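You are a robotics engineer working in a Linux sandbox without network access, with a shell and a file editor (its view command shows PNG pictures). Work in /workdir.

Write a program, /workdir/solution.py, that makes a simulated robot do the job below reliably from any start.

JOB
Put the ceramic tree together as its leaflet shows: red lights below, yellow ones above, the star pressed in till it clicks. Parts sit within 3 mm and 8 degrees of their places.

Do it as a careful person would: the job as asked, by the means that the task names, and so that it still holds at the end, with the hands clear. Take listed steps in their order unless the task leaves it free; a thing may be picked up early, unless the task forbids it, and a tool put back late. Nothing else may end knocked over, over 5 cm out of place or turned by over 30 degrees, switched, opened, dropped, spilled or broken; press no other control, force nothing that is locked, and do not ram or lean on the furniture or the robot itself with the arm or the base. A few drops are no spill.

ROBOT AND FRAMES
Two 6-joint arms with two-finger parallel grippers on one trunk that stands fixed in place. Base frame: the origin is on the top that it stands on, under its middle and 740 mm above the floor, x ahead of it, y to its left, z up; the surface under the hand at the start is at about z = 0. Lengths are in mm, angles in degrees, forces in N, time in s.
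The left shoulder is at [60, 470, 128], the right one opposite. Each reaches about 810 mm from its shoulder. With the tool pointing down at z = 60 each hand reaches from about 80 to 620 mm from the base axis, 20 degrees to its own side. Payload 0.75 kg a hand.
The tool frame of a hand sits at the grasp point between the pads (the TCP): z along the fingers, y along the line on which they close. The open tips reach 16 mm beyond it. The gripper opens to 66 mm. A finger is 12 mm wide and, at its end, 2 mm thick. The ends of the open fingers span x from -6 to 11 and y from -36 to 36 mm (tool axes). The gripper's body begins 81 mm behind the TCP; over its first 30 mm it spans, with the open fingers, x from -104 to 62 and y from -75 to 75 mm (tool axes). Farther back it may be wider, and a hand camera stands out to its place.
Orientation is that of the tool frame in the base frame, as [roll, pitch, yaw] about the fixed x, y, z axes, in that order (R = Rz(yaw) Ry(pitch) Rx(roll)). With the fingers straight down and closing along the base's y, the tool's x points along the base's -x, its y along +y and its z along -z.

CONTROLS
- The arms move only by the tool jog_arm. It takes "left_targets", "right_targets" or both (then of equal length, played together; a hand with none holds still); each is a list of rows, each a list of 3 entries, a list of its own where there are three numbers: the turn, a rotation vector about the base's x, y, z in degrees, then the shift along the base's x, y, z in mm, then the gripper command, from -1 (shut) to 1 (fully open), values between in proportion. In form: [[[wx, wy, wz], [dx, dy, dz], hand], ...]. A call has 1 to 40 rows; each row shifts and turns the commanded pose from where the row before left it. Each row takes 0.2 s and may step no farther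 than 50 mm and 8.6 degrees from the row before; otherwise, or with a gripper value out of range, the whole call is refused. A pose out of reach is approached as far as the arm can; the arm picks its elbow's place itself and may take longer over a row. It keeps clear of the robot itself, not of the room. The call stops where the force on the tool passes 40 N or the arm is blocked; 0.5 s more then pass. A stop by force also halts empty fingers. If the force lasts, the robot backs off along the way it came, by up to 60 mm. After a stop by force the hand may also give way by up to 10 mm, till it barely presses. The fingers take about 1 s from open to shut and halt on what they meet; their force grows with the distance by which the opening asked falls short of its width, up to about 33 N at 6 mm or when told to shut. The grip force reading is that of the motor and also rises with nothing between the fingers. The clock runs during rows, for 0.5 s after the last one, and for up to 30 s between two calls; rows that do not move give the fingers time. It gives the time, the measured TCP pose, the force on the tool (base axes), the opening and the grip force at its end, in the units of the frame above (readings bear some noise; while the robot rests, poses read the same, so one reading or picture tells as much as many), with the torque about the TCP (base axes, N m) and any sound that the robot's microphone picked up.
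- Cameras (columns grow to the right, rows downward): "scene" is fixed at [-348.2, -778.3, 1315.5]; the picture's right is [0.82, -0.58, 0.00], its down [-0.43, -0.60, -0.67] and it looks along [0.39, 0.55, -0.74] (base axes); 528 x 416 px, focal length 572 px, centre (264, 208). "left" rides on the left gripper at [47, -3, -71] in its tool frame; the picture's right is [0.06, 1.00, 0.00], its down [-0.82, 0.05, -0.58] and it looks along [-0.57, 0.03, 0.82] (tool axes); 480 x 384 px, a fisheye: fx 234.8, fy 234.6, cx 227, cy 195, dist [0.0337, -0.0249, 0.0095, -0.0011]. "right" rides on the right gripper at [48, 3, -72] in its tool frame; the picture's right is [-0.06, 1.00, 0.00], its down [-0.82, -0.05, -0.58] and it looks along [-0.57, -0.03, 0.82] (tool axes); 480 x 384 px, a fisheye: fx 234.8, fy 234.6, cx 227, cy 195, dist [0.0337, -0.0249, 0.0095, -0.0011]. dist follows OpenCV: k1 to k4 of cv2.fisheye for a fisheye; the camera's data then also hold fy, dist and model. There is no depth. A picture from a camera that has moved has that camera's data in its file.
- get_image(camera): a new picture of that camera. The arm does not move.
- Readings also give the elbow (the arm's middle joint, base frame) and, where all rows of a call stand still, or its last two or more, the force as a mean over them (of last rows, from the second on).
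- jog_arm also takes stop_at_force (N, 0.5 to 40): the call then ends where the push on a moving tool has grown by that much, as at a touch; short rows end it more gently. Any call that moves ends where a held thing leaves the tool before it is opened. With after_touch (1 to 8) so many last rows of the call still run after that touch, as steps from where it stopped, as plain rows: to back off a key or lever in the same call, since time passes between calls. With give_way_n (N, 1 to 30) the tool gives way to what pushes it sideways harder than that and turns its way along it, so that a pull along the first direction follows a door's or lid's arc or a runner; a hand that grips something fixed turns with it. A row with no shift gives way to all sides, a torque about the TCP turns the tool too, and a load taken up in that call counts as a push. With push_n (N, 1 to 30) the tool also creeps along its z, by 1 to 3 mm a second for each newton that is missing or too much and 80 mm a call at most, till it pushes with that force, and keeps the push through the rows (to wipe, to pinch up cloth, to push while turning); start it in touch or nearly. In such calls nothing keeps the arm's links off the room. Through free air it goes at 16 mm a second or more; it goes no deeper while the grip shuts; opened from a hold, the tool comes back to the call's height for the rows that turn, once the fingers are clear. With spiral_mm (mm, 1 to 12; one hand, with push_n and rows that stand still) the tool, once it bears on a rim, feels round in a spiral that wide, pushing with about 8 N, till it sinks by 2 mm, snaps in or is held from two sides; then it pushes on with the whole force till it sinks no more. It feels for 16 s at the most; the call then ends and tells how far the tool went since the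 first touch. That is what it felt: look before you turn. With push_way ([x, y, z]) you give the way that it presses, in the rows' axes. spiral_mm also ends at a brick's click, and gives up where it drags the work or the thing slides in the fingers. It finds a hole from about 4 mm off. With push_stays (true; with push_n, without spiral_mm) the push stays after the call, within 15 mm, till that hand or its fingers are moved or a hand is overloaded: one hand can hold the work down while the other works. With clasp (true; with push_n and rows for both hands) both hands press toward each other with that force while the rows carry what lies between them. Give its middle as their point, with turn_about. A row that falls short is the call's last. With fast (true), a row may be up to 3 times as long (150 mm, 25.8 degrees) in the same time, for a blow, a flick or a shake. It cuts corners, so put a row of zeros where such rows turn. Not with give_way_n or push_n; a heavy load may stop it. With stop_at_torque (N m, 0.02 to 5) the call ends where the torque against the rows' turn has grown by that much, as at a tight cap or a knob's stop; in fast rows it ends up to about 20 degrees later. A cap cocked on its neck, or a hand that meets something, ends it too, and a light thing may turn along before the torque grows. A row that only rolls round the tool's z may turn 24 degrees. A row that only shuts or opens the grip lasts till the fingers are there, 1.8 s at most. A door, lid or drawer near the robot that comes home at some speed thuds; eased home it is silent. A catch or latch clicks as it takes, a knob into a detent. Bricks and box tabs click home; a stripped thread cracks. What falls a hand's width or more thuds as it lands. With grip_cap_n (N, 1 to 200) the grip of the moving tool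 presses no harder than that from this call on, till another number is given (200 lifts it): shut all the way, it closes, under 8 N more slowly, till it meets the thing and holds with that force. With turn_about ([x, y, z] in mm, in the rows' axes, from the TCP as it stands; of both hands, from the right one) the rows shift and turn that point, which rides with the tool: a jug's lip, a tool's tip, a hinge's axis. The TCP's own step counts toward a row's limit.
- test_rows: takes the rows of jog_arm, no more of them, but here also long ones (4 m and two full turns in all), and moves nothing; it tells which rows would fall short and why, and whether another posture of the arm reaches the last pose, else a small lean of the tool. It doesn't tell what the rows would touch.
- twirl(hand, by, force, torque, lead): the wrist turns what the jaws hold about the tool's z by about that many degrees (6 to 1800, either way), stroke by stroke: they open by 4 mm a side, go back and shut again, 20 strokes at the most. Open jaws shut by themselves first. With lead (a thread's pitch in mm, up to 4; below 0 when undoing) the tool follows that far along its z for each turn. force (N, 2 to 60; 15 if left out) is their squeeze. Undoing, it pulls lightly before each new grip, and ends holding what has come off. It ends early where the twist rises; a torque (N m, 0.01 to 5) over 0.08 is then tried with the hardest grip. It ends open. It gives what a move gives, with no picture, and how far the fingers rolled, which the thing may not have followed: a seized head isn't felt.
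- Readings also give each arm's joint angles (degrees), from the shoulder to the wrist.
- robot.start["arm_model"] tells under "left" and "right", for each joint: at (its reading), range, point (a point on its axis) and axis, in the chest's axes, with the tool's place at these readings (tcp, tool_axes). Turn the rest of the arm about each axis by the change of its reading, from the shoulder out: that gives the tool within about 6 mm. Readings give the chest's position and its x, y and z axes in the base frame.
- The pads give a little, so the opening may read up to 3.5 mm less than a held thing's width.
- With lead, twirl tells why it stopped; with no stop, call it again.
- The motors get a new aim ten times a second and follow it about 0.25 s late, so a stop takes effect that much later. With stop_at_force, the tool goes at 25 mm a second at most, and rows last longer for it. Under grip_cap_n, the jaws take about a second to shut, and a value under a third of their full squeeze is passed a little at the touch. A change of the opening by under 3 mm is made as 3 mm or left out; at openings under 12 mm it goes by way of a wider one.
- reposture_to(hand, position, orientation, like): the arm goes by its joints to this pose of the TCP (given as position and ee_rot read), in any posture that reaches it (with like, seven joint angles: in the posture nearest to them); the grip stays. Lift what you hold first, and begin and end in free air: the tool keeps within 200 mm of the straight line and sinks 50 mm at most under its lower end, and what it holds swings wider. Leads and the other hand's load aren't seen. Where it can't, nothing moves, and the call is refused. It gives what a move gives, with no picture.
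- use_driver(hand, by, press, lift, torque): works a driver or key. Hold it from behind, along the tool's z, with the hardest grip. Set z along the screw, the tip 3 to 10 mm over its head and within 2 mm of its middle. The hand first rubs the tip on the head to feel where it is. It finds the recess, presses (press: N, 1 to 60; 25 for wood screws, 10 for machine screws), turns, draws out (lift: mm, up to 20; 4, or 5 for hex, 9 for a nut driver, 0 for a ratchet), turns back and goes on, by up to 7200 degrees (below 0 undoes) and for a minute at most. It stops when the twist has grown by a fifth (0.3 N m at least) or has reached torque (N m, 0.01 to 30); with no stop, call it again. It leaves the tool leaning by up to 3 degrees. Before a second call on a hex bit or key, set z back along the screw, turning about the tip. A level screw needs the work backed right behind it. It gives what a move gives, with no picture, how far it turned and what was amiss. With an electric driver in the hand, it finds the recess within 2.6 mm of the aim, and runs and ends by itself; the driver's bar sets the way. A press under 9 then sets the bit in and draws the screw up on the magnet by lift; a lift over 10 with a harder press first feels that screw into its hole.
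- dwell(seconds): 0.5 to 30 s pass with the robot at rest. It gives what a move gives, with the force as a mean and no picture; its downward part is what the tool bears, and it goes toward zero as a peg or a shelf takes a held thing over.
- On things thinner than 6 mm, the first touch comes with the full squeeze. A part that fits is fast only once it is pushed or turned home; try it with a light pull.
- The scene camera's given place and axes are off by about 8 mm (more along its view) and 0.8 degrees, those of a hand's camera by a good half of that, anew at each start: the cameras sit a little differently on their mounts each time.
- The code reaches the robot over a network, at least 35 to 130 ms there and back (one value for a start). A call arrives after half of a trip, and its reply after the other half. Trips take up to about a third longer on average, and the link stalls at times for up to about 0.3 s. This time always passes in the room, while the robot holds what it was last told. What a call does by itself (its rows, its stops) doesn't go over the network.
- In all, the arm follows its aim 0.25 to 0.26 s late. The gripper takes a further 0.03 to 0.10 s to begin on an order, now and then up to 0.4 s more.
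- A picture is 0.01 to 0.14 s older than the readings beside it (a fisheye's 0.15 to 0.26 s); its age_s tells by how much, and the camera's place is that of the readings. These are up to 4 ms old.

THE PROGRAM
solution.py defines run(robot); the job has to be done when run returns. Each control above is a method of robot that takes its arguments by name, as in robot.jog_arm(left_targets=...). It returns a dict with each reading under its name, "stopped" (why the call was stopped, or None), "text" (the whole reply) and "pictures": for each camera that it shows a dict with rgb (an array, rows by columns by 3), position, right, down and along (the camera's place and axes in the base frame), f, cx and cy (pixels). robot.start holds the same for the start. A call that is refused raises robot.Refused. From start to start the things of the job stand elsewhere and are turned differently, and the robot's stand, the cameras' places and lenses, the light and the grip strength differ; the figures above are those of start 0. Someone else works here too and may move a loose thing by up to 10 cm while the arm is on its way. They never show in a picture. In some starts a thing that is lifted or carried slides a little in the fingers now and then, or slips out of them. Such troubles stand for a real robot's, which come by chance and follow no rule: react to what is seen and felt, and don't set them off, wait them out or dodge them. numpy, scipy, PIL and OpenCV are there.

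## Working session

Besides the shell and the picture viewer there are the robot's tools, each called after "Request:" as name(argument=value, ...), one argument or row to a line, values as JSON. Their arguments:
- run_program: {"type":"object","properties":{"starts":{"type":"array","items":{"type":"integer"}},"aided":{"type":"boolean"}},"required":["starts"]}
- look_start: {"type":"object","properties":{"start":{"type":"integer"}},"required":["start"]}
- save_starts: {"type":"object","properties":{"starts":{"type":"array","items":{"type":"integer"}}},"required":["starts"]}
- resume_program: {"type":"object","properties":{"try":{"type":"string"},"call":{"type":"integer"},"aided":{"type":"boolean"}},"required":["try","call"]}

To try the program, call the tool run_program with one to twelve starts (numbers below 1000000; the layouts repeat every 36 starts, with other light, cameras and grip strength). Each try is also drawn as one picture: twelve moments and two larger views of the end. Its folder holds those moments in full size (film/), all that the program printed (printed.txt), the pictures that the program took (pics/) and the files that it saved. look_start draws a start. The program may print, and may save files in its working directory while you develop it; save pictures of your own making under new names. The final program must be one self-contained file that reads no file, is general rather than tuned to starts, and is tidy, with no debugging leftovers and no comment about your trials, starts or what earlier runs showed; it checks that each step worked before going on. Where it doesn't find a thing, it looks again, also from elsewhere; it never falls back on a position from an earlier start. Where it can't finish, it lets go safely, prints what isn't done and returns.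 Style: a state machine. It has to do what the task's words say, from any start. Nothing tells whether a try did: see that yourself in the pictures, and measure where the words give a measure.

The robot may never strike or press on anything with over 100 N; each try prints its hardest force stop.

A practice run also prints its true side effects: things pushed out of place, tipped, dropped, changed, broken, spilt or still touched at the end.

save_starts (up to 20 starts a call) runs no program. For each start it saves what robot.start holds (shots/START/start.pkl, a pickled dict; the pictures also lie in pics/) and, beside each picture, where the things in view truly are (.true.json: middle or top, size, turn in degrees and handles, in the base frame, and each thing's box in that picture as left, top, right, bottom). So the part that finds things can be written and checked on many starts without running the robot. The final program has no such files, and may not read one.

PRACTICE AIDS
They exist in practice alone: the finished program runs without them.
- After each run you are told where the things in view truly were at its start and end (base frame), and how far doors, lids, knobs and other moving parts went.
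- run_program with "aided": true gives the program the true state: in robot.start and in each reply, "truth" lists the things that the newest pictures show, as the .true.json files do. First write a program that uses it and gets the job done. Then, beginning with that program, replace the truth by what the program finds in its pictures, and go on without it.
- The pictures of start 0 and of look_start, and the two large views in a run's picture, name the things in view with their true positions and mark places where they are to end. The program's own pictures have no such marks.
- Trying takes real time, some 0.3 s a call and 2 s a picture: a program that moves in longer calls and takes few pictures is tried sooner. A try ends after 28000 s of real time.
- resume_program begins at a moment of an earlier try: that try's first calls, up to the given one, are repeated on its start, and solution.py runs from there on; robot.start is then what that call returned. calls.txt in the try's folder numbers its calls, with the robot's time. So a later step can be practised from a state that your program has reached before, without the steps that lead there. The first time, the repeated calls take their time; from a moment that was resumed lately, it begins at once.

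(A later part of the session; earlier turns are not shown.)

```bash
cd /workdir; cat src/e_*.py src/f_*.py src/g_*.py
```

```text
# --------------------------------------------------------------------------------------- arm

class Trouble(Exception):
    """A step has not gone as planned."""


def read_pose(reply, side):
    pose = shift(*reply[side + "_position"])
    pose[:3, :3] = Rotation.from_euler("xyz", reply[side + "_ee_rot"], degrees=True).as_matrix()
    return pose


def paced(side, corners):
    """Joint angles, one set for each row, along the straight legs between these sets; slow at both ends."""
    dense = np.concatenate([between(a, b, 12) for a, b in zip(corners, corners[1:])])
    tools = forward(side, dense)
    strides = np.c_[length(np.diff(tools[:, :3, 3], axis=0)) / 28,
                    length(twist(tools[1:] @ inverse(tools[:-1]))[:, 3:]) / 5.5, np.abs(np.diff(dense, axis=0)) / 6]
    progress = np.r_[0, np.cumsum(strides.max(1) + 1e-9)]
    times = np.linspace(0, 1, int(1.6 * progress[-1]) + 2)[1:]
    marks = progress[-1] * (times - 0.6 * np.sin(2 * np.pi * times) / (2 * np.pi))
    return np.stack([np.interp(marks, progress, angles) for angles in dense.T], -1)


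class Arm:
    """One arm with its gripper and its camera.

    Friction lets each joint rest anywhere in a band about its aim, and the arm's weight draws the
    shoulder's band aside. `aim` is the reckoned aim of the joints; every reading corrects it.
    """

    PLAY = np.array([0.11, 0.65, 0.33, 0.11, 0.09, 0.17])
    SHOULDER_JOINT = np.eye(6)[1]
    TRIAL_SHIFTS = np.mgrid[-3:4, -3:4, -3:4].reshape(3, -1).T
    FULL_OPENING = 66.0

    def __init__(self, robot, side, calibration):
        self.robot, self.side, self.calibration = robot, side, calibration
        self.load, self.grip, self.clicks = None, 1.0, 0
        self.take_reading(robot.start)
        self.aim = self.joints + self.band(self.joints)[0]
        picture = robot.start["pictures"][side]
        camera = shift(*picture["position"])
        camera[:3, :3] = Rotation.from_matrix(np.c_[picture["right"], picture["down"], picture["along"]]).as_matrix()
        self.lens, self.white_balance = Lens(picture), np.ones(3)
        self.mount = inverse(read_pose(robot.start, side)) @ camera

    def take_reading(self, reply):
        self.joints = backward(self.side, read_pose(reply, self.side))
        self.opening = reply[self.side + "_opening"]
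        self.clicks += "click" in reply.get("text", "")

    def tool_at(self, joints):
        return self.calibration.tool_at(self.side, joints)

    def joints_for(self, tool):
        return self.calibration.joints_for(self.side, tool)

    @property
    def tool(self):
        return self.tool_at(self.joints)

    # ----- the camera

    def look(self):
        return View(self, self.robot.get_image(camera=self.side)["pictures"][self.side]["rgb"])

    def adjust_camera(self, views):
        """Find the camera's true seat from the fingers in these views, and its colour cast from the table."""
        wood = np.concatenate([view.raw[:150][~view.mask[:150]] for view in views]) + 1.0
        wood = wood[wood[:, 0] > 60]
        blueness = wood[:, 2] / wood[:, 0]
        self.white_balance = 180 * WOOD / np.median(wood[blueness < np.percentile(blueness, 70)], 0)
        fits = [Fit(view, Fingers(view.opening), view.tool, (4, 4, 6, 0.4, 0.4, 0.4), (24, 16, 10, 6, 3, 2),
                    self.lens.dark_corners) for view in views]
        self.mount = inverse(max(fits, key=lambda fit: fit.quality).in_camera)
        for view in views:
            view.develop()

    def behind_load(self):
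        """Mask of what the load hides from the camera."""
        if self.load is None:
            return np.zeros(self.lens.size, bool)
        return grow(self.lens.silhouette(self.load.shape, inverse(self.mount) @ self.load.in_hand), 3)

    def would_see(self, tools, points):
        """The share of the points that the camera has in free sight from each of these tool poses."""
        pixels = self.lens.project(carry(inverse(tools @ self.mount), points))
        return self.lens.shows(pixels, self.lens.behind_fingers(self.mount, self.opening) | self.behind_load()).mean(-1)

    # ----- the joints

    def band(self, joints):
        """How far each joint's aim lies ahead of it on average, and by how much it may differ from that."""
        reach = length((links(self.side, joints)[1][:3, 3] - SHOULDERS[self.side])[:2])
        return (self.SHOULDER_JOINT * (0.95 - reach / 267),
                self.PLAY + self.SHOULDER_JOINT * (max(reach, 270) - 400) / 870)

    def outcome(self, joints, aims):
        """Where the joints come to rest for one aim, or for each of several that lie close together."""
        ahead, play = self.band(aims.reshape(-1, 6)[0])
        return np.clip(joints, aims - ahead - play, aims - ahead + play)

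    def jog(self, rows, rest):
        reply = self.robot.jog_arm(**{self.side + "_targets": rows + [[[0, 0, 0], [0, 0, 0], self.grip]] * rest})
        self.take_reading(reply)
        if reply["stopped"]:
            self.aim = self.joints
            raise Trouble(f"the {self.side} arm stopped: {reply['stopped']}")

    def send(self, commands, trust=0.5):
        """Give one row for each commanded pose; `trust` is how far a short move's reading corrects the aim."""
        for first in range(0, len(commands), 38):
            start, expected, command, rows = self.joints, self.joints, forward(self.side, self.aim), []
            for wanted in commands[first:first + 38]:
                spin, move = twist(wanted @ inverse(command))[3:].round(1), (wanted - command)[:3, 3].round(1)
                rows.append([spin.tolist(), move.tolist(), self.grip])
                command = np.c_[(nudge(np.r_[0, 0, 0, spin]) @ command)[:, :3], command[:, 3] + np.r_[move, 0]]
                expected = self.outcome(expected, backward(self.side, command))
            self.jog(rows, min(len(rows), 2))
            weight = np.minimum(trust * (1 + np.abs(self.joints - start) / 5), 1)
            self.aim = backward(self.side, command) + weight * (self.joints - expected)

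    def set_opening(self, width):
        self.grip = float(np.clip(2 * width / self.FULL_OPENING - 1, -1, 1))
        self.jog([], 3)

    def follow(self, path):
        """Move through these joint angles, one set for each row, making up for the joints' play."""
        ahead, play = self.band(self.joints)
        edge, passed, aims = np.clip((self.aim - self.joints - ahead) / play, -1, 1), self.joints, []
        for joints in path:
            moving = np.abs(joints - passed) > 0.04
            edge, passed = np.where(moving, np.sign(joints - passed), edge), np.where(moving, joints, passed)
            ahead, play = self.band(joints)
            aims.append(joints + ahead + edge * play)
        self.send(forward(self.side, aims))

    def slide(self, tool):
        """Move the tool straight to this pose."""
        start = self.tool
        gap = twist(inverse(start) @ tool)
        corners = self.joints_for(start @ nudge(between(np.zeros(6), gap, 2 + int(length(gap[:3]) / 15))))
        self.follow(paced(self.side, np.clip(corners, JOINT_MIN - 4, JOINT_MAX + 4)))

    def rise(self, height):
        self.slide(shift(z=height) @ self.tool)

    def step_to(self, place, point, trust=0.5):
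        """Bring this point of the tool to a near place by a plain shift, which the arm follows best."""
        command = forward(self.side, self.aim)
        best = wanted = place - carry(self.tool_at(self.outcome(self.joints, self.aim)), point)
        for pitch in (2, 0.6, 0.2):
            shifts = best + pitch * self.TRIAL_SHIFTS
            commands = command + nudge(np.c_[shifts, 0 * shifts]) - np.eye(4)
            reached = carry(self.tool_at(self.outcome(self.joints, backward(self.side, commands))), [point])[:, 0]
            costs = length((reached - place) * [1, 1, 0.5]) ** 2 + 0.01 * length(shifts - wanted) ** 2
            best = shifts[costs.argmin()]
        self.send([shift(*best) @ command], trust)

    def approach(self, tool, point, heights, across):
        """Come down to the pose by way of these heights, till this point of the tool is that near to its place."""
        self.slide(shift(z=heights[0]) @ tool)
        place = carry(tool, point)
        for height in (*heights[1:], 0):
            self.step_to(place + (0, 0, height), point)
        for _ in range(4):
            if length((carry(self.tool, point) - place)[:2]) < across:
                return
            self.step_to(place, point)
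        gap = length(carry(self.tool, point) - place)
        if gap > across + 3:
            raise Trouble(f"the {self.side} arm falls short by {gap:.0f} mm")

    def lower(self, tool, point, stride, firmness):
        """Step down to the pose, or till the hand is held up by `firmness` mm; tell how far it stays above."""
        place = carry(tool, point)
        aim = above = (carry(self.tool, point) - place)[2]
        while above > 0.7 and above - aim < firmness:
            aim = max(aim - stride, 0) if aim > 0.5 else aim - min(stride, 1.5)
            self.step_to(place + (0, 0, aim), point, trust=0)
            above = (carry(self.tool, point) - place)[2]
        if above - aim > 2.5:
            self.send([shift(z=above - aim - 1) @ forward(self.side, self.aim)], trust=0)
        return above


# -------------------------------------------------------------------------------------- room

class Part:
    """A part of the tree, and what is known about it."""

    def __init__(self, shape, pose, seen_from=0.0):
        self.shape, self.pose, self.seen_from = shape, pose, seen_from
        self.in_hand = None  # its pose in the tool's frame while it is held
        self.squared = False  # whether its pose tells which way its tenon faces
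        self.mounted = shape is BASE
        self.failures = 0

    @property
    def middle(self):
        return carry(self.pose, self.shape.middle)

    @property
    def lies(self):
        return lean(self.pose) > 45


def cell_of(points):
    """Row and column of the cell under each point."""
    index = np.clip((points[..., :2] - CELLS[0, 0]) / CELL + 0.5, 0, np.array(CELLS.shape[:2]) - 1).astype(int)
    return index[..., 0], index[..., 1]


def footprint(points):
    corners = np.stack(cell_of(points)[::-1], -1).astype(np.int32)
    return cv2.fillConvexPoly(np.zeros(CELLS.shape[:2], np.uint8), cv2.convexHull(corners), 1) > 0


class Room:
    """The parts, and the heights of everything else around them."""

    TIMBER_HEIGHT, CLUTTER_HEIGHT, LEAFLET_SLOPE, LEAFLET_HEIGHT = 18, 55, 2.0, 280
    NEAREST_LEAFLET, NEAREST_WALL = 470, 625

    def __init__(self):
        self.parts = []
        self.bare, self.timber = np.zeros((2,) + CELLS.shape[:2], bool)
        self.false_places = []
        self.wall = self.NEAREST_WALL

    def part(self, shape):
        return next((part for part in self.parts if part.shape is shape), None)

    def loose(self, shape):
        return [part for part in self.parts if part.shape is shape and not part.mounted and part.in_hand is None]

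    def discard(self, part):
        """Forget a part that was seen wrongly, and take no blob there for one again."""
        self.parts.remove(part)
        self.false_places.append((part.shape, part.middle))

    def note(self, view):
        self.note_table(view)
        behind = np.zeros(view.lens.size, bool)
        for part in self.parts:
            if part.in_hand is None and (part.mounted or isinstance(part.shape, Scalloped)):
                behind |= view.silhouette(part.shape, part.pose)
        for shape in (RED, YELLOW, STAR):
            self.note_pegs(view, shape, grow(behind, 4))

    def note_table(self, view):
        near = length(CELLS - view.camera[:2, 3]) < 1.3 * view.camera[2, 3]
        _, table, timber = from_above(view, 0, grow(view.colour("table"), -1), view.colour("timber"))
        self.bare &= ~grow(grow(near & timber, -5), 4)
        self.bare |= near & grow(grow(table, -2), 2)
        self.timber |= near & timber

    def note_pegs(self, view, shape, behind):
        """Add the pegs of this shape that the view shows, and drop those whose place it shows empty."""
        unseen, eye = self.loose(shape), view.camera[:3, 3]
        for blob, place in peg_blobs(view, shape):
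            doubted = any(other is shape and length(place - at) < 20 for other, at in self.false_places)
            if doubted or behind[blob].mean() > 0.6 or place[1] < -330 or place[0] < -20:
                continue
            distance = length(place - eye)
            part = min(self.loose(shape), key=lambda part: length(part.middle - place), default=None)
            if part is None or length((part.middle - place)[:2]) > 10 + 0.03 * max(distance, part.seen_from):
                part = Part(shape, None, np.inf)
                self.parts.append(part)
            if distance < 0.8 * part.seen_from:
                part.pose, part.seen_from = resting_guesses(view, shape, blob, place)[0], distance
            unseen = [other for other in unseen if other is not part]
        coloured = view.colour(shape.colour)
        for part in unseen:
            around = grow(view.silhouette(shape, part.pose), 4)
            in_sight = view.shows(view.project(part.middle[None])).all() and not (around & (view.mask | behind)).any()
            if in_sight and length(part.middle - eye) < 330 and coloured[around].mean() < 0.03:
                self.parts.remove(part)

    def heights(self, without=None):
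        """For every cell, the height of what stands on it."""
        x, y = np.moveaxis(CELLS, -1, 0)
        standing = [part for part in self.parts if part.in_hand is None]
        free = self.bare.copy()
        for part in standing:
            free |= grow(footprint(carry(part.pose, np.concatenate(part.shape.pieces))), 5)
        free = grow(grow(free, 3), -3)
        heights = np.where(free, 0, np.where(grow(self.timber, 3), self.TIMBER_HEIGHT, self.CLUTTER_HEIGHT))
        leaflet_foot = median_filter(np.where(free, x, self.NEAREST_LEAFLET).max(0), 21)
        heights = np.maximum(heights, np.minimum(self.LEAFLET_SLOPE * (x - leaflet_foot), self.LEAFLET_HEIGHT))
        self.wall = max([self.wall] + [part.pose[1, 3] + part.shape.radius + 10 for part in standing])
        heights[(y > self.wall) | (length(CELLS) < 30)] = 1000
        for shoulder in SHOULDERS.values():
            heights[length(CELLS - shoulder[:2]) < 50] = 160
        for part in standing:
            for piece in part.shape.pieces if part is not without else []:
                corners = carry(part.pose, piece)
                heights = np.maximum(heights, footprint(corners) * corners[:, 2].max())
        return heights.astype(np.float32)


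# ---------------------------------------------------------------------------------- planning

HOVER = 45.0


def hand_points(opening):
    """Points on the outside of the hand, in the tool's frame."""
    fingers = [(x, side * (opening / 2 + thickness), 16 - back) for back in (0, 6, 13, 22, 34, 50, 72)
               for side in (-1, 1) for thickness in (0, 2 + 0.43 * back)
               for x in np.linspace(-1 - 0.36 * back, 9 + 0.2 * back, 3)]
    body = [(x, y, z) for z, count in ((-81, 7), (-111, 3))
            for x in np.linspace(-104, 62, count) for y in np.linspace(-75, 75, count)]
    camera = [(x, y, -60) for x in (30, 68) for y in (-22, 0, 22)]
    return np.array(fingers + body + camera)


def loaded_hand_points(arm):
    points = hand_points(arm.opening)
    if arm.load is None:
        return points
    return np.r_[points, carry(arm.load.in_hand, np.concatenate(arm.load.shape.pieces[:3])[::3])]


def holds_of(part):
    """The tool's poses, in the part's frame, for taking it as it rests, and how awkward each one is."""
    grip = part.shape.grip
    if part.lies:
        foot = shift(*carry(part.pose, (0, 0, grip.lying))[:2], 1.5) @ turn(2, heading(part.pose[:, 2]))
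        yaws, tilts = (0, 180), (-40, -30, -15, 0, 15, 30, 40, 50)
    else:
        foot = upright(part.pose) @ shift(z=grip.standing)
        yaws, tilts = np.arange(0, 360, grip.step), (-25, -12, 0, 12, 20, 30, 40)
    holds, costs = [], []
    for tilt in tilts:
        height = 5 * abs(np.sin(np.radians(tilt))) + 3.5 * np.cos(np.radians(tilt))
        holds += [inverse(part.pose) @ foot @ shift(z=height) @ hand_down(yaw, tilt) @ shift(*-PADS) for yaw in yaws]
        costs += [(tilt / (30 if tilt > 0 else 20)) ** 2 / 2] * len(yaws)
    return np.array(holds), np.array(costs)


class Planner:
    """Chooses an arm's poses and ways by how near they come to its limits and to the things around."""

    MARGINS = ((0, 0), (2, 4), (5, 12), (9, 22))  # in cells sideways and in mm upward
    MARGIN_COSTS = np.array([10.0, 1.2, 0.3, 0.06])
    AROUND_LINKS = np.array([(0, 0, -42), (45, 0, 0), (-45, 0, 0), (0, 45, 0), (0, -45, 0)])
    RELAY_COST = 6.0

    def __init__(self, room, without=None):
        heights = room.heights(without)
        self.clearance = CELL * cv2.distanceTransform((heights == 0).astype(np.uint8), cv2.DIST_L2, 5)
        self.maps = np.dstack([cv2.dilate(heights + np.float32(rise) * (heights > 0), disc(cells))
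                               for cells, rise in self.MARGINS])

    def crowding(self, arm, joints, points, sag=0.0):
        """A cost for each set of joint angles, from the arm's links and from these points of its tool."""
        elbow, wrist, _ = links(arm.side, joints)
        centres = np.concatenate([carry(elbow, [(-ELBOW_OFFSET, 0, 0), (0, 0, 0)]),
                                  between(elbow[:, :3, 3], wrist[:, :3, 3], 5)[1:].swapaxes(0, 1)], 1)
        points = np.concatenate([carry(arm.tool_at(joints), np.r_[points, self.AROUND_LINKS - [0, 0, 150]]),
                                 (centres[:, :, None] + self.AROUND_LINKS).reshape(len(joints), -1, 3)], 1)
        return np.sqrt((self.maps[cell_of(points)] > points[..., 2:] - sag).sum(1)) @ self.MARGIN_COSTS

    def cost(self, arm, tools, points):
        joints = arm.joints_for(tools)
        costs = strain(joints)
        possible = np.isfinite(costs)
        if possible.any():
            costs[possible] += self.crowding(arm, joints[possible], points)
        return costs

    def visit(self, arm, shape, tools):
        """A cost for going down to each of these poses with the fingers just open around the shape."""
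        points = hand_points(shape.grip.width + shape.grip.spare)
        return self.cost(arm, tools, points) + strain(arm.joints_for(shift(z=HOVER) @ tools))

    def pick(self, arm, part):
        """The arm's possible holds on the part, with their costs."""
        holds, costs = holds_of(part)
        costs = costs + self.visit(arm, part.shape, part.pose @ holds)
        return holds[np.isfinite(costs)], costs[np.isfinite(costs)]

    def place(self, arm, shape, poses, holds):
        """A cost for every pose (rows) and every hold (columns); a hand that points upward is shunned."""
        tools = poses[:, None] @ holds
        return self.visit(arm, shape, tools) + 4 * np.square(np.maximum(tools[..., 2, 2] + 0.6, 0))

    def direct(self, arm, part, seats, holds, costs):
        """The cost and the hold of the cheapest way for this arm to bring the part to one of its seats."""
        totals = costs + self.place(arm, part.shape, seats, holds).min(0)
        return totals.min(), holds[totals.argmin()]

    def free_spots(self, shape, arms):
        """Spots on the bare table with room for the shape, and within easy reach of the arms."""
        awkward = np.max([np.abs(length(CELLS - SHOULDERS[arm.side][:2]) - 420) for arm in arms], 0)
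        merit = np.minimum(self.clearance - shape.radius, 45) - np.maximum(awkward - 100, 0) / 3
        merit[(self.clearance < shape.radius + 6) | (CELLS[..., 0] < 110)] = -np.inf
        for _ in range(14):
            if merit.max() > -np.inf:
                spot = CELLS[np.unravel_index(merit.argmax(), merit.shape)]
                merit[length(CELLS - spot) < 35] = -np.inf
                yield spot

    def relay(self, giver, taker, part, seats, holds, costs):
        """The cost, the giver's hold and the resting pose of the cheapest way with a stop on the table."""
        shape = part.shape
        rest = shape.lying if part.lies else np.eye(4)
        rest = shift(*-carry(rest, shape.middle)[:2]) @ rest
        later_holds, later_costs = holds_of(Part(shape, rest))
        later_costs = later_costs + self.place(taker, shape, seats, later_holds).min(0)
        rests = np.array([shift(*spot) @ turn(2, yaw) @ rest
                          for spot in self.free_spots(shape, (giver, taker)) for yaw in range(0, 360, 20)])
        if not len(rests):
            return np.inf, None, None
        now, later = np.argsort(costs)[:8], np.argsort(later_costs)[:16]
        giving = costs[now] + self.place(giver, shape, rests, holds[now])
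        taking = later_costs[later] + self.place(taker, shape, rests, later_holds[later])
        room = self.clearance[cell_of(carry(rests, [shape.middle])[:, 0])] - shape.radius
        totals = self.RELAY_COST + giving.min(1) + taking.min(1) + 12 / room
        best = totals.argmin()
        return totals[best], holds[now][giving[best].argmin()], rests[best]

    def viewpoint(self, arm, points, distance, earlier=()):
        """The cost and the tool's pose for a slanting look at the points, unlike the earlier poses."""
        middle = points.mean(0)
        bearing, slant, aside, tilt = (grid.ravel() for grid in np.meshgrid(
            np.arange(0, 360, 20), (22, 35, 48), (-60, -30, 0, 30, 60), (-12, 0, 15, 30)))
        eyes = middle + distance * (turn(2, bearing) @ turn(1, -slant))[:, :3, 2]
        tools = hand_down(bearing + aside, tilt)
        tools[:, :3, 3] = eyes - tools[:, :3, :3] @ arm.mount[:3, 3]
        off_axis = np.degrees(np.arccos(((tools @ arm.mount)[:, :3, 2] * (middle - eyes) / distance).sum(1).clip(-1, 1)))
        sight = middle + (eyes - middle)[:, None] * np.linspace(0.15, 0.8, 12)[:, None]
        costs = (self.cost(arm, tools, loaded_hand_points(arm)) + 6 * (1 - arm.would_see(tools, points))
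                 + 0.3 * ((slant - 35) / 13) ** 2 + 0.4 * (off_axis / 30) ** 2
                 + 3 * (self.maps[..., 1][cell_of(sight)] > sight[..., 2])[:, 2:].any(1)
                 + np.abs(arm.joints_for(tools) - arm.joints).max(1) / 150)
        for tool in earlier:
            costs += 4 * np.exp(-(length(eyes - carry(tool, arm.mount[:3, 3])) / (0.6 * distance)) ** 2)
        return costs.min(), tools[costs.argmin()]

    def way(self, arm, tool):
        """Joint angles, one set for each row, to this pose: up as far as needed, across, and down."""
        start, points, best = arm.tool, loaded_hand_points(arm), (np.inf, None)
        for rise in (0, 25, 50, 80, 120, 170, 230):
            level = min(start[2, 3], tool[2, 3]) + rise
            corners = np.array([shift(z=share * max(level - pose[2, 3], 0)) @ pose
                                for pose, shares in ((start, (0, 0.5, 1)), (tool, (1, 0.5, 0))) for share in shares])
            corners = arm.joints_for(corners)
            corners[1:-1] = np.clip(corners[1:-1], JOINT_MIN + 6, JOINT_MAX - 6)
            corners = np.clip(corners, JOINT_MIN, JOINT_MAX)
            path = paced(arm.side, np.r_[[arm.joints], corners[1:]])
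            dense = np.concatenate([between(a, b, 3)[1:] for a, b in zip(np.r_[[arm.joints], path], path)])
            cost = self.crowding(arm, dense, points, sag=12).sum() + 0.25 * len(path)
            best = min(best, (cost, path), key=lambda option: option[0])
        return best[1]
```

```bash
cd /workdir; cat src/h_*.py; cat rec.py
```

```text
# --------------------------------------------------------------------------------------- job

class Step:
    """One place of the tree: which shape goes there, on which carrier, and where in the carrier's frame."""

    def __init__(self, shape, carrier, socket=None):
        self.shape, self.carrier, self.socket = shape, carrier, socket
        self.seat = shift(z=carrier.platform) if socket is None else shift(*socket) @ shift(z=-STEM_LENGTH)
        self.part, self.troubles, self.misses = None, 0, 0


def leaflet_steps():
    return [Step(LARGE, BASE), *(Step(RED, LARGE, socket) for socket in LARGE.sockets),
            Step(MEDIUM, LARGE), *(Step(YELLOW, MEDIUM, socket) for socket in MEDIUM.sockets),
            Step(SMALL, MEDIUM), Step(STAR, SMALL, SMALL.sockets[0])]


class Plan(NamedTuple):
    cost: float
    arm: Arm
    part: Part
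    hold: np.ndarray


class Builder:
    """The state machine. Every state is a method that returns the next state."""

    PARKING = {"left": (300, 500, 310), "right": (300, -500, 310)}
    SURVEY = {"right": [(300, -120, 280, 135, 5), (280, -130, 290, 0, 8), (370, -130, 290, 0, 30), (300, -40, 270, 65, 22)],
              "left": [(280, 170, 290, 0, 8), (370, 170, 290, 0, 30), (310, 130, 280, -125, 10),
                       (340, 330, 280, -165, 0), (280, 470, 290, 0, 8), (370, 470, 290, 0, 30)]}
    RETRY_SHIFTS = (0.0, 0.8, -0.8, 0.0, 1.7, -1.7)
    MOST_TROUBLES = 12

    def __init__(self, robot):
        self.robot, self.calibration, self.room = robot, Calibration(), Room()
        self.arms = {side: Arm(robot, side, self.calibration) for side in SHOULDERS}
        self.steps = leaflet_steps()
        self.arm, self.step, self.plan, self.first_view = None, self.steps[0], None, None

    def run(self):
        state = self.survey
        while state:
            try:
                state = state()
            except (Trouble, self.robot.Refused) as trouble:
                print(f"{self.step.shape.name}: {trouble}")
                state = self.recover

    # ----- states

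    def survey(self):
        """Look over the table with both hands, calibrate them, and note the parts and the clutter."""
        views = []
        for side in ("left", "right"):
            arm, own = self.use(self.arms[side]), []
            for x, y, z, yaw, tilt in self.SURVEY[side]:
                self.travel(shift(x, y, z) @ hand_down(yaw, tilt))
                own.append(arm.look())
            arm.adjust_camera(own)
            views += own
        for shape, pose in calibrate(self.calibration, views).items():
            self.room.parts.append(Part(shape, pose))
        for view in views:
            self.room.note(view)
        return self.choose

    def choose(self):
        """Take up the first open step, and choose the part and the arm for it."""
        step = next((step for step in self.steps if step.part is None), None)
        if step is None:
            return self.press
        self.step = step
        if step.troubles > self.MOST_TROUBLES:
            return self.finish
        if self.carrier is None or not self.room.loose(step.shape):
            return self.search
        if not self.carrier.squared:
            self.use(self.arms["left"])
            self.locate(self.carrier)
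        self.plan = min(map(self.plan_for, self.room.loose(step.shape)), key=lambda plan: plan.cost)
        if self.plan.arm is None:
            raise Trouble("no hand can bring it to its place")
        return self.inspect

    def search(self):
        """Look round the table from near by, till the missing part turns up."""
        shape = self.step.carrier if self.carrier is None else self.step.shape
        places = [np.array([x, y, 15.0]) for x in (130, 300, 470) for y in range(-220, 700, 170)]
        self.room.false_places.clear()
        while places:
            places.sort(key=lambda place: -length(place - self.arm.tool[:3, 3]))
            place = places.pop()
            self.use(self.arms["left" if place[1] > -100 else "right"])
            distance = 260 + 20 * (self.step.troubles % 4)
            self.travel(Planner(self.room).viewpoint(self.arm, place[None], distance)[1])
            view = self.look()
            fit = find_scalloped(view, shape) if isinstance(shape, Scalloped) else None
            if fit:
                self.room.parts.append(Part(shape, upright(fit.pose, 0)))
            if fit or self.room.loose(shape):
                return self.choose
        self.step.troubles += 3
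        raise Trouble(f"found no {shape.name}")

    def inspect(self):
        """Measure the chosen part from near by, and plan anew with what was seen."""
        arm, part = self.use(self.plan.arm), self.plan.part
        self.first_view = self.locate(part)
        self.plan = self.plan_for(part)
        return self.grasp if self.plan.arm is arm else self.choose

    def grasp(self):
        arm, part, grip = self.arm, self.plan.part, self.step.shape.grip
        self.travel(shift(z=HOVER) @ part.pose @ self.plan.hold)
        if not self.confirm(part, [self.first_view, self.look()]):
            raise Trouble("it is no longer where it was")
        tool = part.pose @ self.plan.hold
        arm.set_opening(grip.width + grip.spare)
        arm.approach(shift(z=28) @ tool, PADS, (5,), across=1.5)
        arm.approach(shift(z=4) @ tool, PADS, (8, 4), across=1.0)
        if arm.lower(tool, PADS, stride=5, firmness=5) > 3:
            raise Trouble("the fingers met something on the way down")
        arm.set_opening(0)
        if not -4 < arm.opening - grip.width < 2.5:
            raise Trouble(f"the fingers closed to {arm.opening:.0f} mm")
        in_hand = inverse(arm.tool) @ part.pose
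        part.in_hand = shift(y=-carry(in_hand, part.shape.middle)[1]) @ in_hand
        arm.load = part
        arm.rise(HOVER)
        self.look(just_taken=True)
        return self.deliver

    def deliver(self):
        """Decide whether the held part goes to the tree or to a stop on the table."""
        plan = self.plan_for(self.arm.load)
        if plan.part is None:
            return self.set_down
        return self.stack if self.step.socket is None else self.insert

    def set_down(self):
        arm, part = self.arm, self.arm.load
        planner, held = Planner(self.room), (inverse(part.in_hand)[None], np.zeros(1))
        _, _, rest = min((planner.relay(arm, taker, part, self.seats(), *held) for taker in self.arms.values()),
                         key=lambda option: option[0])
        if rest is None:
            raise Trouble("there is no room to set it down")
        self.travel(shift(z=HOVER) @ rest @ inverse(part.in_hand))
        self.look()
        tool, foot = rest @ inverse(part.in_hand), part.in_hand[:3, 3]
        arm.approach(shift(z=4) @ tool, foot, (8, 4), across=2)
        arm.lower(shift(z=-8) @ tool, foot, stride=2, firmness=2.5)
        self.let_go()
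        part.pose, part.seen_from = shift(z=rest[2, 3] - part.pose[2, 3]) @ part.pose, 0.0
        return self.choose

    def stack(self):
        """Lower the held tier on to its carrier's tenon."""
        arm, part = self.arm, self.arm.load
        self.locate(self.carrier)
        for _ in range(1 if part.shape.square else 2):
            seat = self.best_seat()
            self.travel(shift(z=HOVER) @ seat @ inverse(part.in_hand))
            self.look()
            tool, foot = seat @ inverse(part.in_hand), part.in_hand[:3, 3]
            arm.approach(shift(z=TENON_HEIGHT + 3) @ tool, foot, (9, 5, 2), across=0.6)
            above = arm.lower(shift(z=-6) @ tool, foot, stride=4, firmness=4) - 6
            if abs(above) < 3.5:
                self.let_go()
                return self.check
            arm.rise(HOVER - above)
            if not part.shape.square:
                self.step.seat = self.step.seat @ turn(2, 45)
        raise Trouble(f"it came to rest {above:.0f} mm above its seat")

    def insert(self):
        """Put the held peg's stem into its socket."""
        arm, part, carrier = self.arm, self.arm.load, self.carrier
        self.travel(shift(z=HOVER + STEM_LENGTH) @ self.best_seat() @ inverse(part.in_hand))
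        if not self.confirm(carrier, [self.look()]):
            self.locate(carrier)
            return self.deliver
        seat = self.aim_at_socket(self.best_seat())
        tool, tip = seat @ inverse(part.in_hand), part.in_hand[:3, 3]
        arm.approach(shift(z=STEM_LENGTH + 2) @ tool, tip, (9, 6, 3.5, 1.5), across=0.45)
        for depth in (4, 8):
            arm.lower(shift(z=STEM_LENGTH - depth) @ tool, tip, stride=8, firmness=3)
            view = self.look()
            above = (arm.tool @ part.in_hand - seat)[2, 3]
            sunk = socket_sunk(view, carrier.shape, carrier.pose, self.step.socket)
            NOTES.append(f'[above {above:.1f} sunk {sunk:.1f}]')
            if sunk > 0.4 * depth or above + sunk > STEM_LENGTH - 0.5 * depth:
                self.step.misses += 1
                raise Trouble("the stem missed the socket")
        self.let_go()
        return self.check

    def check(self):
        """See that the part stays in its seat."""
        part, view = self.plan.part, self.look()
        if isinstance(part.shape, Peg):
            part.pose = self.nearest_seat(part.pose)
            NOTES.append(f'[share {colour_share(view, part.shape, part.pose):.2f}]')
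            if not self.sees_in_place([part], view):
                self.room.parts.remove(part)
                raise Trouble("it has not stayed in its socket")
        elif not self.confirm(part, [view]):
            self.locate(part)
        gap = twist(inverse(self.nearest_seat(part.pose)) @ part.pose)
        NOTES.append(f'[gap {gap.round(1)}]')
        if part.shape.grip.step == 90 and (length(gap[:3]) > 6 or length(gap[3:]) > 8):
            raise Trouble("it is not in its seat")
        self.step.part, part.mounted, part.squared = part, True, True
        return self.choose

    def press(self):
        """Press the star home, with a fingertip on each of its upper arms, till it clicks."""
        star, planner = self.step.part, Planner(self.room, without=self.step.part)
        self.locate(self.carrier)
        tilts = np.tile((0, 12, 25), 2)
        tools = star.pose @ shift(z=STAR_SHOULDER) @ hand_down(np.repeat((90, 270), 3), tilts) @ shift(*-FINGERTIPS)
        costs = {arm: planner.cost(arm, tools, hand_points(20)) + strain(arm.joints_for(shift(z=25) @ tools))
                 + (tilts / 15) ** 2 + (arm is not self.arm) for arm in self.arms.values()}
        arm = self.use(min(costs, key=lambda arm: costs[arm].min()))
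        hold = inverse(star.pose) @ tools[costs[arm].argmin()]
        self.travel(shift(z=40) @ star.pose @ hold)
        fit = refit([self.look()], STAR, star.pose)
        NOTES.append(f'[star fit {fit and (fit.pose - star.pose)[:3, 3].round(1)} cost {costs[arm].min():.1f}]')
        tool = (fit.pose if fit else star.pose) @ hold
        arm.set_opening(20)
        arm.approach(shift(z=20) @ tool, FINGERTIPS, (5,), across=1.2)
        arm.approach(shift(z=5) @ tool, FINGERTIPS, (5,), across=0.8)
        clicks = arm.clicks
        for depth in np.arange(-2, 13, 1.5):
            arm.step_to(carry(tool, FINGERTIPS) - (0, 0, depth), FINGERTIPS, trust=0)
            NOTES.append(f'\n   {depth} {(carry(arm.tool, FINGERTIPS) - carry(tool, FINGERTIPS)).round(1)} {self.robot.log[-1][2][arm.side + "_wrist_force"]}')
            if arm.clicks > clicks:
                break
        arm.rise(40)
        arm.set_opening(Arm.FULL_OPENING)
        if arm.clicks == clicks:
            print("the star has not clicked")
        return self.review

    def review(self):
        """Look the tree over once more, and take up again any step whose peg is gone."""
        pegs = [step.part for step in self.steps if isinstance(step.shape, Peg)]
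        self.locate(self.room.part(LARGE))
        if self.sees_in_place(pegs, self.look()):
            return self.finish
        for step in self.steps:
            if step.part in pegs:
                self.room.parts.remove(step.part)
                step.part = None
        return self.choose

    def recover(self):
        """Get the hand clear, find out whether it still holds its part, and go on from there."""
        self.step.troubles += 1
        arm = self.arm
        if self.plan and self.plan.part:
            self.plan.part.failures += 1
        try:
            if arm.load and arm.opening < arm.load.shape.grip.width - 5:
                print(f"the {arm.load.shape.name} has slipped out of the fingers")
                self.room.parts.remove(arm.load)
                arm.load = None
            if arm.load is None and arm.grip < 0.99:
                arm.set_opening(self.step.shape.grip.width + self.step.shape.grip.spare)
            arm.rise(np.clip(300 - arm.tool[2, 3], 0, 30))
            if arm.load is None:
                arm.set_opening(Arm.FULL_OPENING)
        except (Trouble, self.robot.Refused) as trouble:
            print(f"while backing off: {trouble}")
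        if self.step.troubles > self.MOST_TROUBLES + 3:
            return self.report
        if self.step.troubles > self.MOST_TROUBLES:
            return self.set_down if arm.load else self.finish
        return self.deliver if arm.load else self.choose

    def finish(self):
        self.park(self.arm)
        return self.report

    def report(self):
        missing = [step.shape.name for step in self.steps if step.part is None]
        print(f"Not in place: {', '.join(missing)}." if missing else "The tree is put together.")

    # ----- what the states share

    @property
    def carrier(self):
        return self.room.part(self.step.carrier)

    def seats(self):
        """The poses that the step's part may have on the tree."""
        turns = np.arange(0, 360, 15 if self.step.shape in (RED, YELLOW) else 90)
        return self.carrier.pose @ self.step.seat @ turn(2, turns)

    def nearest_seat(self, pose):
        return min(self.seats(), key=lambda seat: abs(wrap(heading(seat[:, 0]) - heading(pose[:, 0]))))

    def best_seat(self):
        arm, seats = self.arm, self.seats()
        tools = seats @ inverse(arm.load.in_hand)
        costs = Planner(self.room).place(arm, arm.load.shape, seats, inverse(arm.load.in_hand)[None])[:, 0]
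        if not np.isfinite(costs).any():
            raise Trouble("its place is out of reach")
        return seats[np.argmin(costs + np.abs(arm.joints_for(tools) - arm.joints).max(1) / 200)]

    def plan_for(self, part):
        """The cheapest way to bring the part to the tree."""
        planner, seats = Planner(self.room, without=part), self.seats()
        if part.in_hand is None:
            picks = {arm: planner.pick(arm, part) for arm in self.arms.values()}
            picks = {arm: pick for arm, pick in picks.items() if len(pick[0])}
        else:
            picks = {self.arm: (inverse(part.in_hand)[None], np.zeros(1))}
        plans = [Plan(np.inf, None, None, None)]
        for arm, pick in picks.items():
            cost, hold = planner.direct(arm, part, seats, *pick)
            plans.append(Plan(cost + part.failures, arm, part, hold))
        if min(plan.cost for plan in plans) > planner.RELAY_COST + 1 + part.failures:
            for arm, pick in picks.items():
                for taker in self.arms.values():
                    cost, hold, _ = planner.relay(arm, taker, part, seats, *pick)
                    plans.append(Plan(cost + part.failures, arm, part if part.in_hand is None else None, hold))
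        return min(plans, key=lambda plan: plan.cost)

    def use(self, arm):
        """Go on with this arm, once the other is out of its way."""
        if arm is not self.arm:
            self.park(next(other for other in self.arms.values() if other is not arm))
        self.arm = arm
        return arm

    def park(self, arm):
        self.arm = arm
        self.travel(shift(*self.PARKING[arm.side]) @ hand_down(0, 8))

    def travel(self, tool):
        self.arm.follow(Planner(self.room).way(self.arm, tool))

    def let_go(self):
        arm, part = self.arm, self.arm.load
        part.pose, part.in_hand, arm.load = arm.tool @ part.in_hand, None, None
        arm.set_opening(part.shape.grip.width + part.shape.grip.spare)
        arm.rise(HOVER)
        arm.set_opening(Arm.FULL_OPENING)

    def look(self, just_taken=False):
        """Take a picture; measure the load in it, and note what it shows of the table."""
        view, load = self.arm.look(), self.arm.load
        if load:
            if self.arm.opening < load.shape.grip.width - 5:
                raise Trouble("the hand is empty")
            load.in_hand = fit_load(view, load.shape, load.in_hand, just_taken)
            view.develop()
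        self.room.note(view)
        return view

    def move(self, part, pose):
        """Take note of a part's new pose; the whole tree goes with a mounted part."""
        change = pose @ inverse(part.pose)
        for other in self.room.parts:
            if other is part or part.mounted and other.mounted:
                other.pose = change @ other.pose
        part.seen_from = 0.0

    def confirm(self, part, views):
        """Measure the part anew; tell whether it is still about where it was."""
        fit = refit(views, part.shape, part.pose) if part in self.room.parts else None
        if fit:
            self.move(part, fit.pose)
        return fit is not None

    def locate(self, part):
        """Look at the part, from new sides if need be, till its pose is certain; return that view."""
        shape, earlier = part.shape, []
        for attempt in range(5):
            points = carry(part.pose, np.concatenate(shape.pieces[:2])[::4])
            distance = (150 + shape.radius) * (1 + 0.15 * attempt)
            earlier.append(Planner(self.room).viewpoint(self.arm, points, distance, earlier)[1])
            self.travel(earlier[-1])
            view = self.look()
            if part not in self.room.parts:
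                raise Trouble(f"the {shape.name} is no longer where it was")
            fit = refit([view], shape, part.pose)
            if fit is None:
                fit = find_again(view, shape, part.pose)
                part.squared &= fit is None or (part.mounted and shape is not BASE)
            if fit:
                square = fit.pose if part.squared or isinstance(shape, Peg) else squared_up(fit)
                self.move(part, fit.pose if square is None else square)
                if square is not None:
                    part.squared = True
                    return view
        if not part.mounted:
            self.room.discard(part)
        raise Trouble(f"cannot make out the {shape.name}")

    def sees_in_place(self, pegs, view):
        """Strike from the list the pegs that show in their sockets, in this view or in further ones."""
        earlier = [view.tool]
        while True:
            pegs[:] = [peg for peg in pegs if colour_share(view, peg.shape, peg.pose) < 0.5]
            if not pegs or len(earlier) > 5:
                return not pegs
            points = carry(pegs[0].pose, pegs[0].shape.pieces[0][::8])
            earlier.append(Planner(self.room).viewpoint(self.arm, points, 190, earlier)[1])
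            self.travel(earlier[-1])
            view = self.look()

    def aim_at_socket(self, seat):
        """Hover where the camera sees the socket's hole, and return the seat as measured there."""
        arm, part, carrier = self.arm, self.arm.load, self.carrier
        rim = carry(seat, ring(4.5, STEM_LENGTH, 16))
        ahead = unit((rim.mean(0) - carry(seat @ inverse(part.in_hand), arm.mount[:3, 3]))[:2])
        hovers = np.array([shift(*ahead * forth, STEM_LENGTH + up) @ seat @ inverse(part.in_hand)
                           for up, forth in ((14, 0), (14, 4), (16, 8), (22, 12), (16, -12), (22, -18))])
        arm.approach(hovers[arm.would_see(hovers, rim).argmax()], part.in_hand[:3, 3], (4,), across=1.5)
        view, in_carrier = self.look(), inverse(carrier.pose) @ seat
        self.confirm(carrier, [view])
        hole, contrast = find_hole(view, carrier.pose @ shift(*self.step.socket), 3)
        seat = carrier.pose @ in_carrier
        if contrast < 0.3:
            raise Trouble("cannot make out the socket")
        retry = self.RETRY_SHIFTS[self.step.misses % len(self.RETRY_SHIFTS)]
        NOTES.append(f'[hole {(hole - carry(carrier.pose, self.step.socket)).round(1)[:2]} {contrast:.2f}]')
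        return shift(*hole - carry(carrier.pose, self.step.socket)) @ shift(*retry * ahead) @ seat


def run(robot):
    Builder(robot).run()


# ---- development only
import pickle, time, traceback, sys
class Rec:
    def __init__(s, robot):
        s.robot, s.start, s.Refused, s.log = robot, robot.start, robot.Refused, []
    def __getattr__(s, name):
        def call(**kw):
            try: r = getattr(s.robot, name)(**kw)
            except s.robot.Refused as e:
                s.log.append((name, kw, str(e))); raise
            r2 = dict(r)
            if r.get('pictures'):
                r2['pictures'] = {k: dict(p, rgb=cv2.imencode('.png', np.asarray(p['rgb']))[1]) for k, p in r['pictures'].items()}
            if r.get('heard'): NOTES.append(f"<{len(s.log) + 1} {r['heard']}>")
            s.log.append((name, kw, r2)); return r
        return call
def traced(builder, rec):
    for name in STATES:
        def wrap_(f, name=name):
            def g():
                t = time.process_time(); r = None
                try:
                    r = f(); return r
                except Trouble as e:
                    NOTES.append(f'!! {str(e)[:70]}'); raise
                finally:
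                    arm = builder.arm
                    TRACE.append(f'{len(rec.log):4d} {name:9s} {builder.step.shape.name:12s} {arm.side} cpu {time.process_time()-t:.1f} cost {builder.plan.cost if builder.plan else 0:.1f} at {np.round(arm.tool[:3,3])} ' + ' '.join(NOTES)); NOTES.clear()
            return g
        if hasattr(builder, name): setattr(builder, name, wrap_(getattr(builder, name)))
    old = builder.look
    def look(*a, **k):
        load = builder.arm.load; before = load and load.in_hand
        v = old(*a, **k)
        VIEWS.append(dict(call=len(rec.log), by=sys._getframe(1).f_code.co_name, side=v.arm.side, joints=v.joints, opening=v.opening, load=load and load.shape.name, before=before,
                          in_hand=load and load.in_hand, step=builder.steps.index(builder.step), parts=[(p.shape.name, p.pose.copy(), p.mounted) for p in builder.room.parts if p.in_hand is None]))
        return v
    builder.look = look
STATES = 'survey choose search inspect grasp deliver set_down stack insert press check recover finish review verify'.split()
TRACE, NOTES, VIEWS = [], [], []
def run(robot):
    rec = Rec(robot); b = globals().get('Dev', Builder)(rec); traced(b, rec)
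    try: b.run()
    except Exception: traceback.print_exc(); print(traceback.format_exc()[-1500:])
    finally:
        pickle.dump((rec.start, rec.log), open('rec.pkl', 'wb')); open('trace.txt', 'w').write('\n'.join(TRACE) + '\n')
        pickle.dump(dict(views=VIEWS, errors=b.calibration.errors, arms={s: (a.mount, a.white_balance) for s, a in b.arms.items()},
                         room=(b.room.bare, b.room.timber)), open('views.pkl', 'wb'))
```

```bash
cd /workdir; cat cache.py dev.py replay.py tr.sh tl.py a3.py; ls runs | tail -20; ls runs/019_start0
```

```text
"""views of a run: get(run, globals(), keep); python3 cache.py run makes views.pkl by replay"""
from replay import *
import io,contextlib
from types import SimpleNamespace as NS
NAMES={'base':'tree base','large tier':'large tree tier','medium tier':'medium tree tier','small tier':'small tree tier','red light':'red peg light','yellow light':'yellow peg light','star':'star'}
def make(run,last):
    ns,b,rob=load(run); rob.stop=last; out=[]; old=b.look
    def look(*a,**k):
        load=b.arm.load; before=load and load.in_hand; v=old(*a,**k)
        out.append(dict(call=rob.i,by=sys._getframe(1).f_code.co_name,side=v.arm.side,joints=v.joints,opening=v.opening,load=load and load.shape.name,before=before,in_hand=load and load.in_hand,
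            step=b.steps.index(b.step),parts=[(p.shape.name,p.pose.copy(),p.mounted) for p in b.room.parts if p.in_hand is None])); return v
    b.look=look
    with contextlib.redirect_stdout(io.StringIO()): play(b)
    pickle.dump(dict(views=out,errors=b.calibration.errors,arms={s:(a.mount,a.white_balance) for s,a in b.arms.items()},room=(b.room.bare,b.room.timber)),open(folder(run)+'/views.pkl','wb'))
def get(run,G,keep=lambda d:True):
    D=pickle.load(open(folder(run)+'/views.pkl','rb')); start,log=pickle.load(open(folder(run)+'/rec.pkl','rb')); cal=G['Calibration'](); cal.errors=D['errors']; arms={}
    SH={G[k].name:G[k] for k in 'BASE LARGE MEDIUM SMALL RED YELLOW STAR'.split()}; steps=G['leaflet_steps']()
    for s,(m,w) in D['arms'].items(): a=arms[s]=G['Arm'](NS(start=start),s,cal); a.mount,a.white_balance=m,w
    for d in D['views']:
        if not keep(d): continue
        a=arms[d['side']]; a.joints,a.opening=d['joints'],d['opening']; a.load=d['load'] and NS(shape=SH[d['load']],in_hand=d['in_hand']); r=log[d['call']-1][2]
        v=G['View'](a,cv2.imdecode(r['pictures'][d['side']]['rgb'],1)); v.run=run; v.truth=r.get('truth'); v.room=D.get('room')
        for k in 'call by before in_hand'.split(): setattr(v,k,d[k])
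        v.load=d['load'] and SH[d['load']]; v.step=steps[d['step']]; v.parts=[(SH[n],p,m) for n,p,m in d['parts']]; yield v
def true_of(v,shape,c):
    ts=[t for t in v.truth or [] if t['name']==NAMES[shape.name]]
    return min(ts,key=lambda t:np.linalg.norm(np.array(t['centre'])-c)) if ts else None
if __name__=='__main__': make(sys.argv[1],int(sys.argv[2]))
"""offline helpers"""
import pickle,glob,sys,os
from scipy.optimize import least_squares
for f in sorted(glob.glob('/workdir/src/[a-h]_*.py')): exec(open(f).read())
from montage import montage
np.set_printoptions(precision=2,suppress=True,linewidth=200)
def readpose(r,h):
    M=shift(*r[h+'_position']); M[:3,:3]=Rotation.from_euler('xyz',r[h+'_ee_rot'],degrees=True).as_matrix(); return M
def campose(p):
    R=np.c_[p['right'],p['down'],p['along']]; u,_,v=np.linalg.svd(R); M=shift(*p['position']); M[:3,:3]=u@v; return M
def canvas(v,s=2): return cv2.resize(np.ascontiguousarray(np.clip(v.rgb,0,255).astype(np.uint8)[...,::-1]),None,fx=s,fy=s,interpolation=cv2.INTER_CUBIC)
def dots(im,uv,s=2,col=(255,0,255),r=1):
    for u in np.asarray(uv).reshape(-1,2):
        if np.all(np.abs(u)<2000): cv2.circle(im,tuple(np.round(((u+.5)*s-.5)*8).astype(int).tolist()),int(r*8),col,-1,cv2.LINE_AA,3)
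def drawfit(f,s=2,im=None,col=(255,0,255),crop=None):
    im=canvas(f.view,s) if im is None else im
    P,_=f.shape.edges(inverse(f.in_camera)[:3,3]); u=f.view.lens.project(carry(f.in_camera,P)); dots(im,u,s,col)
    if crop:
        c=np.clip(u.mean(0),crop,[480-crop,384-crop]).astype(int); im=im[(c[1]-crop)*s:(c[1]+crop)*s,(c[0]-crop)*s:(c[0]+crop)*s]
    return im
"""replay a recorded run offline: ns,b,rob=load(run); rob.hook(name,kw,reply)"""
import pickle,cv2,numpy as np,sys,os,glob
from montage import montage
np.set_printoptions(precision=2,suppress=True,linewidth=200)
class End(Exception): pass
class Fake:
    class Refused(Exception): pass
    def __init__(s,run):
        s.start,s.log=pickle.load(open(run+'/rec.pkl','rb')); s.i=0; s.truth=None; s.stop=10**9
    def __getattr__(s,name):
        def call(**kw):
            if s.i>=min(len(s.log),s.stop): raise End()
            n,k,r=s.log[s.i]; s.i+=1
            if n!=name: print('diverged at',s.i,n,name); raise End()
            if isinstance(r,str): raise s.Refused(r)
            r=dict(r)
            if r.get('pictures'): r['pictures']={c:dict(p,rgb=cv2.imdecode(p['rgb'],1)) for c,p in r['pictures'].items()}; s.truth=r.get('truth')
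            return r
        return call
def folder(run): return run if os.path.isdir(run) else glob.glob(f'/workdir/runs/{run}*')[0]
def load(run,current=False):
    run=folder(run); ns={}
    src=''.join(open(f).read() for f in sorted(glob.glob('/workdir/src/[a-h]_*.py'))) if current else open(run+'/sol.py' if os.path.exists(run+'/sol.py') else run+'/solution.py').read()
    exec(src,ns); rob=Fake(run); b=ns.get('Dev',ns['Builder'])(rob); return ns,b,rob
def play(b):
    try: b.run()
    except End: pass
def record_views(run):
    """every look with the builder's state"""
    ns,b,rob=load(run); V=[]; old=b.look
    def look(*a,**k):
        load=b.arm.load; before=load and load.in_hand
        v=old(*a,**k); v.call=rob.i; v.truth=rob.truth; v.step=b.step; v.load=load and load.shape; v.before=before; v.in_hand=load and load.in_hand
        v.parts=[(p.shape,p.pose.copy(),p.mounted) for p in b.room.parts if p.in_hand is None]; v.by=sys._getframe(1).f_code.co_name; V.append(v); return v
    b.look=look; play(b); return ns,b,rob,V
def canvas(v,s=2): return cv2.resize(np.ascontiguousarray(np.clip(v.rgb,0,255).astype(np.uint8)[...,::-1]),None,fx=s,fy=s,interpolation=cv2.INTER_CUBIC)
def dots(im,uv,s=2,col=(255,0,255),r=1):
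    for u in np.asarray(uv).reshape(-1,2):
        if np.all(np.abs(u)<2000): cv2.circle(im,tuple(np.round(((u+.5)*s-.5)*8).astype(int).tolist()),int(r*8),col,-1,cv2.LINE_AA,3)
def outline(ns,v,im,shape,pose,s,col=(255,0,255)):
    P,_=shape.edges((np.linalg.inv(pose)@v.camera)[:3,3]); dots(im,v.project(ns['carry'](pose,P)),s,col)
def show(ns,v,s=3,r=70,c=None,marks=True):
    im=canvas(v,s)
    if v.load and marks: outline(ns,v,im,v.load,v.arm.tool_at(v.joints)@v.in_hand,s,(255,255,0))
    if marks:
        for sh,p,m in v.parts:
            if np.linalg.norm(p[:3,3]-v.camera[:3,3])<330 and (sh is v.step.carrier or not hasattr(sh,'rims') or sh is v.step.shape): outline(ns,v,im,sh,p,s)
    if r:
        c=np.clip((227,205) if c is None else c,r,[480-r,384-r]).astype(int); im=im[(c[1]-r)*s:(c[1]+r)*s,(c[0]-r)*s:(c[0]+r)*s]
    return np.ascontiguousarray(im)
#!/bin/bash
# tr.sh run from to [pattern]
grep -v -E '^ +[0-9]+ (choose|deliver)' runs/$1/trace.txt | grep -E "^ *[0-9]+ [a-z]" | awk -v a=$2 -v b=$3 '$1>=a && $1<=b' | grep -E "${4:-.}" | sed -E 's/cpu [0-9.]* //; s/ +/ /g; s/\[gap \[[-0. ]*\]\]//; s/ light//; s/ tier//' | cut -c1-200
"""truth log: tl.py run from to name-part"""
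from replay import *
st,log=pickle.load(open(folder(sys.argv[1])+'/rec.pkl','rb')); a,c=map(int,sys.argv[2:4]); known={}
for i,(n,k,r) in enumerate(log):
    if n!='get_image' or i+1>c: continue
    new=[]
    for t in r['truth']:
        if not any(w in t['name'] for w in sys.argv[4].split(',')): continue
        p=np.r_[t['centre'],t['tilt']/2]; K=known.setdefault(t['name'],[])
        if not any(np.abs(p-q).max()<1.5 for q in K): K.append(p); new.append(f"{t['name'][:5]} {[int(x) for x in t['centre']]} t{t['tilt']}")
    if new and i+1>=a: print(i+1,'; '.join(new))
from dev import *
from cache import get,NAMES,true_of
for run in ['019_start%d'%s for s in (0,1,4,5,33)]:
    for v in get(run,globals(),lambda d:d['load'] and d['by'] in('grasp','aim_at_socket','insert')):
        if v.by=='grasp': first=v.in_hand; continue
        if v.step.socket is None: continue
        sh=v.step.carrier; pose=[p for s,p,m in v.parts if s is sh][0]; sock0=carry(pose,v.step.socket); P=v.tool@first
        if P[2,3]>sock0[2]+25: continue
        fit=Fit(v,sh,pose,(2,2,2,1.5,1.5,3)); sock=carry(fit.pose,v.step.socket); ah=unit((sock-v.camera[:3,3])[:2]); A=np.array([[*ah,0],[-ah[1],ah[0],0],[0,0,1]])
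        c=carry(P,[0,0,v.load.height/2]); t=true_of(v,v.load,c); tt=true_of(v,sh,c)
        ts=min([carry(shift(*tt['centre'])@turn(2,tt['yaw']+k)@shift(z=-sh.height/2),v.step.socket) for k in range(0,360,90)],key=lambda p:length(p-c))
        f=lambda x:(A@x).round(1)
        if v.by[0]=='a': print(f"\n{run[9:]} {v.call} t{180-lean(v.tool):.0f} hover est c-s {f(c-sock)[:2]} true {f(t['centre']-ts)[:2]} lean {lean(fit.pose):.1f}",end='')
        else: print(f" | tip {f(P[:3,3]-sock)} mv {f(sock-sock0)[:2]} true {f(t['centre']-ts)[0]}",end='')
013_start25
014_start25
014_start3
014_start44
015_start0
015_start12
015_start22
015_start33
015_start34
015_start7
016_start25
017_start25
018_start25
018_start7
019_start0
019_start1
019_start2
019_start33
019_start4
019_start5
calls.txt
film
film.png
pics
printed.txt
rec.pkl
solution.py
trace.txt
views.pkl
```

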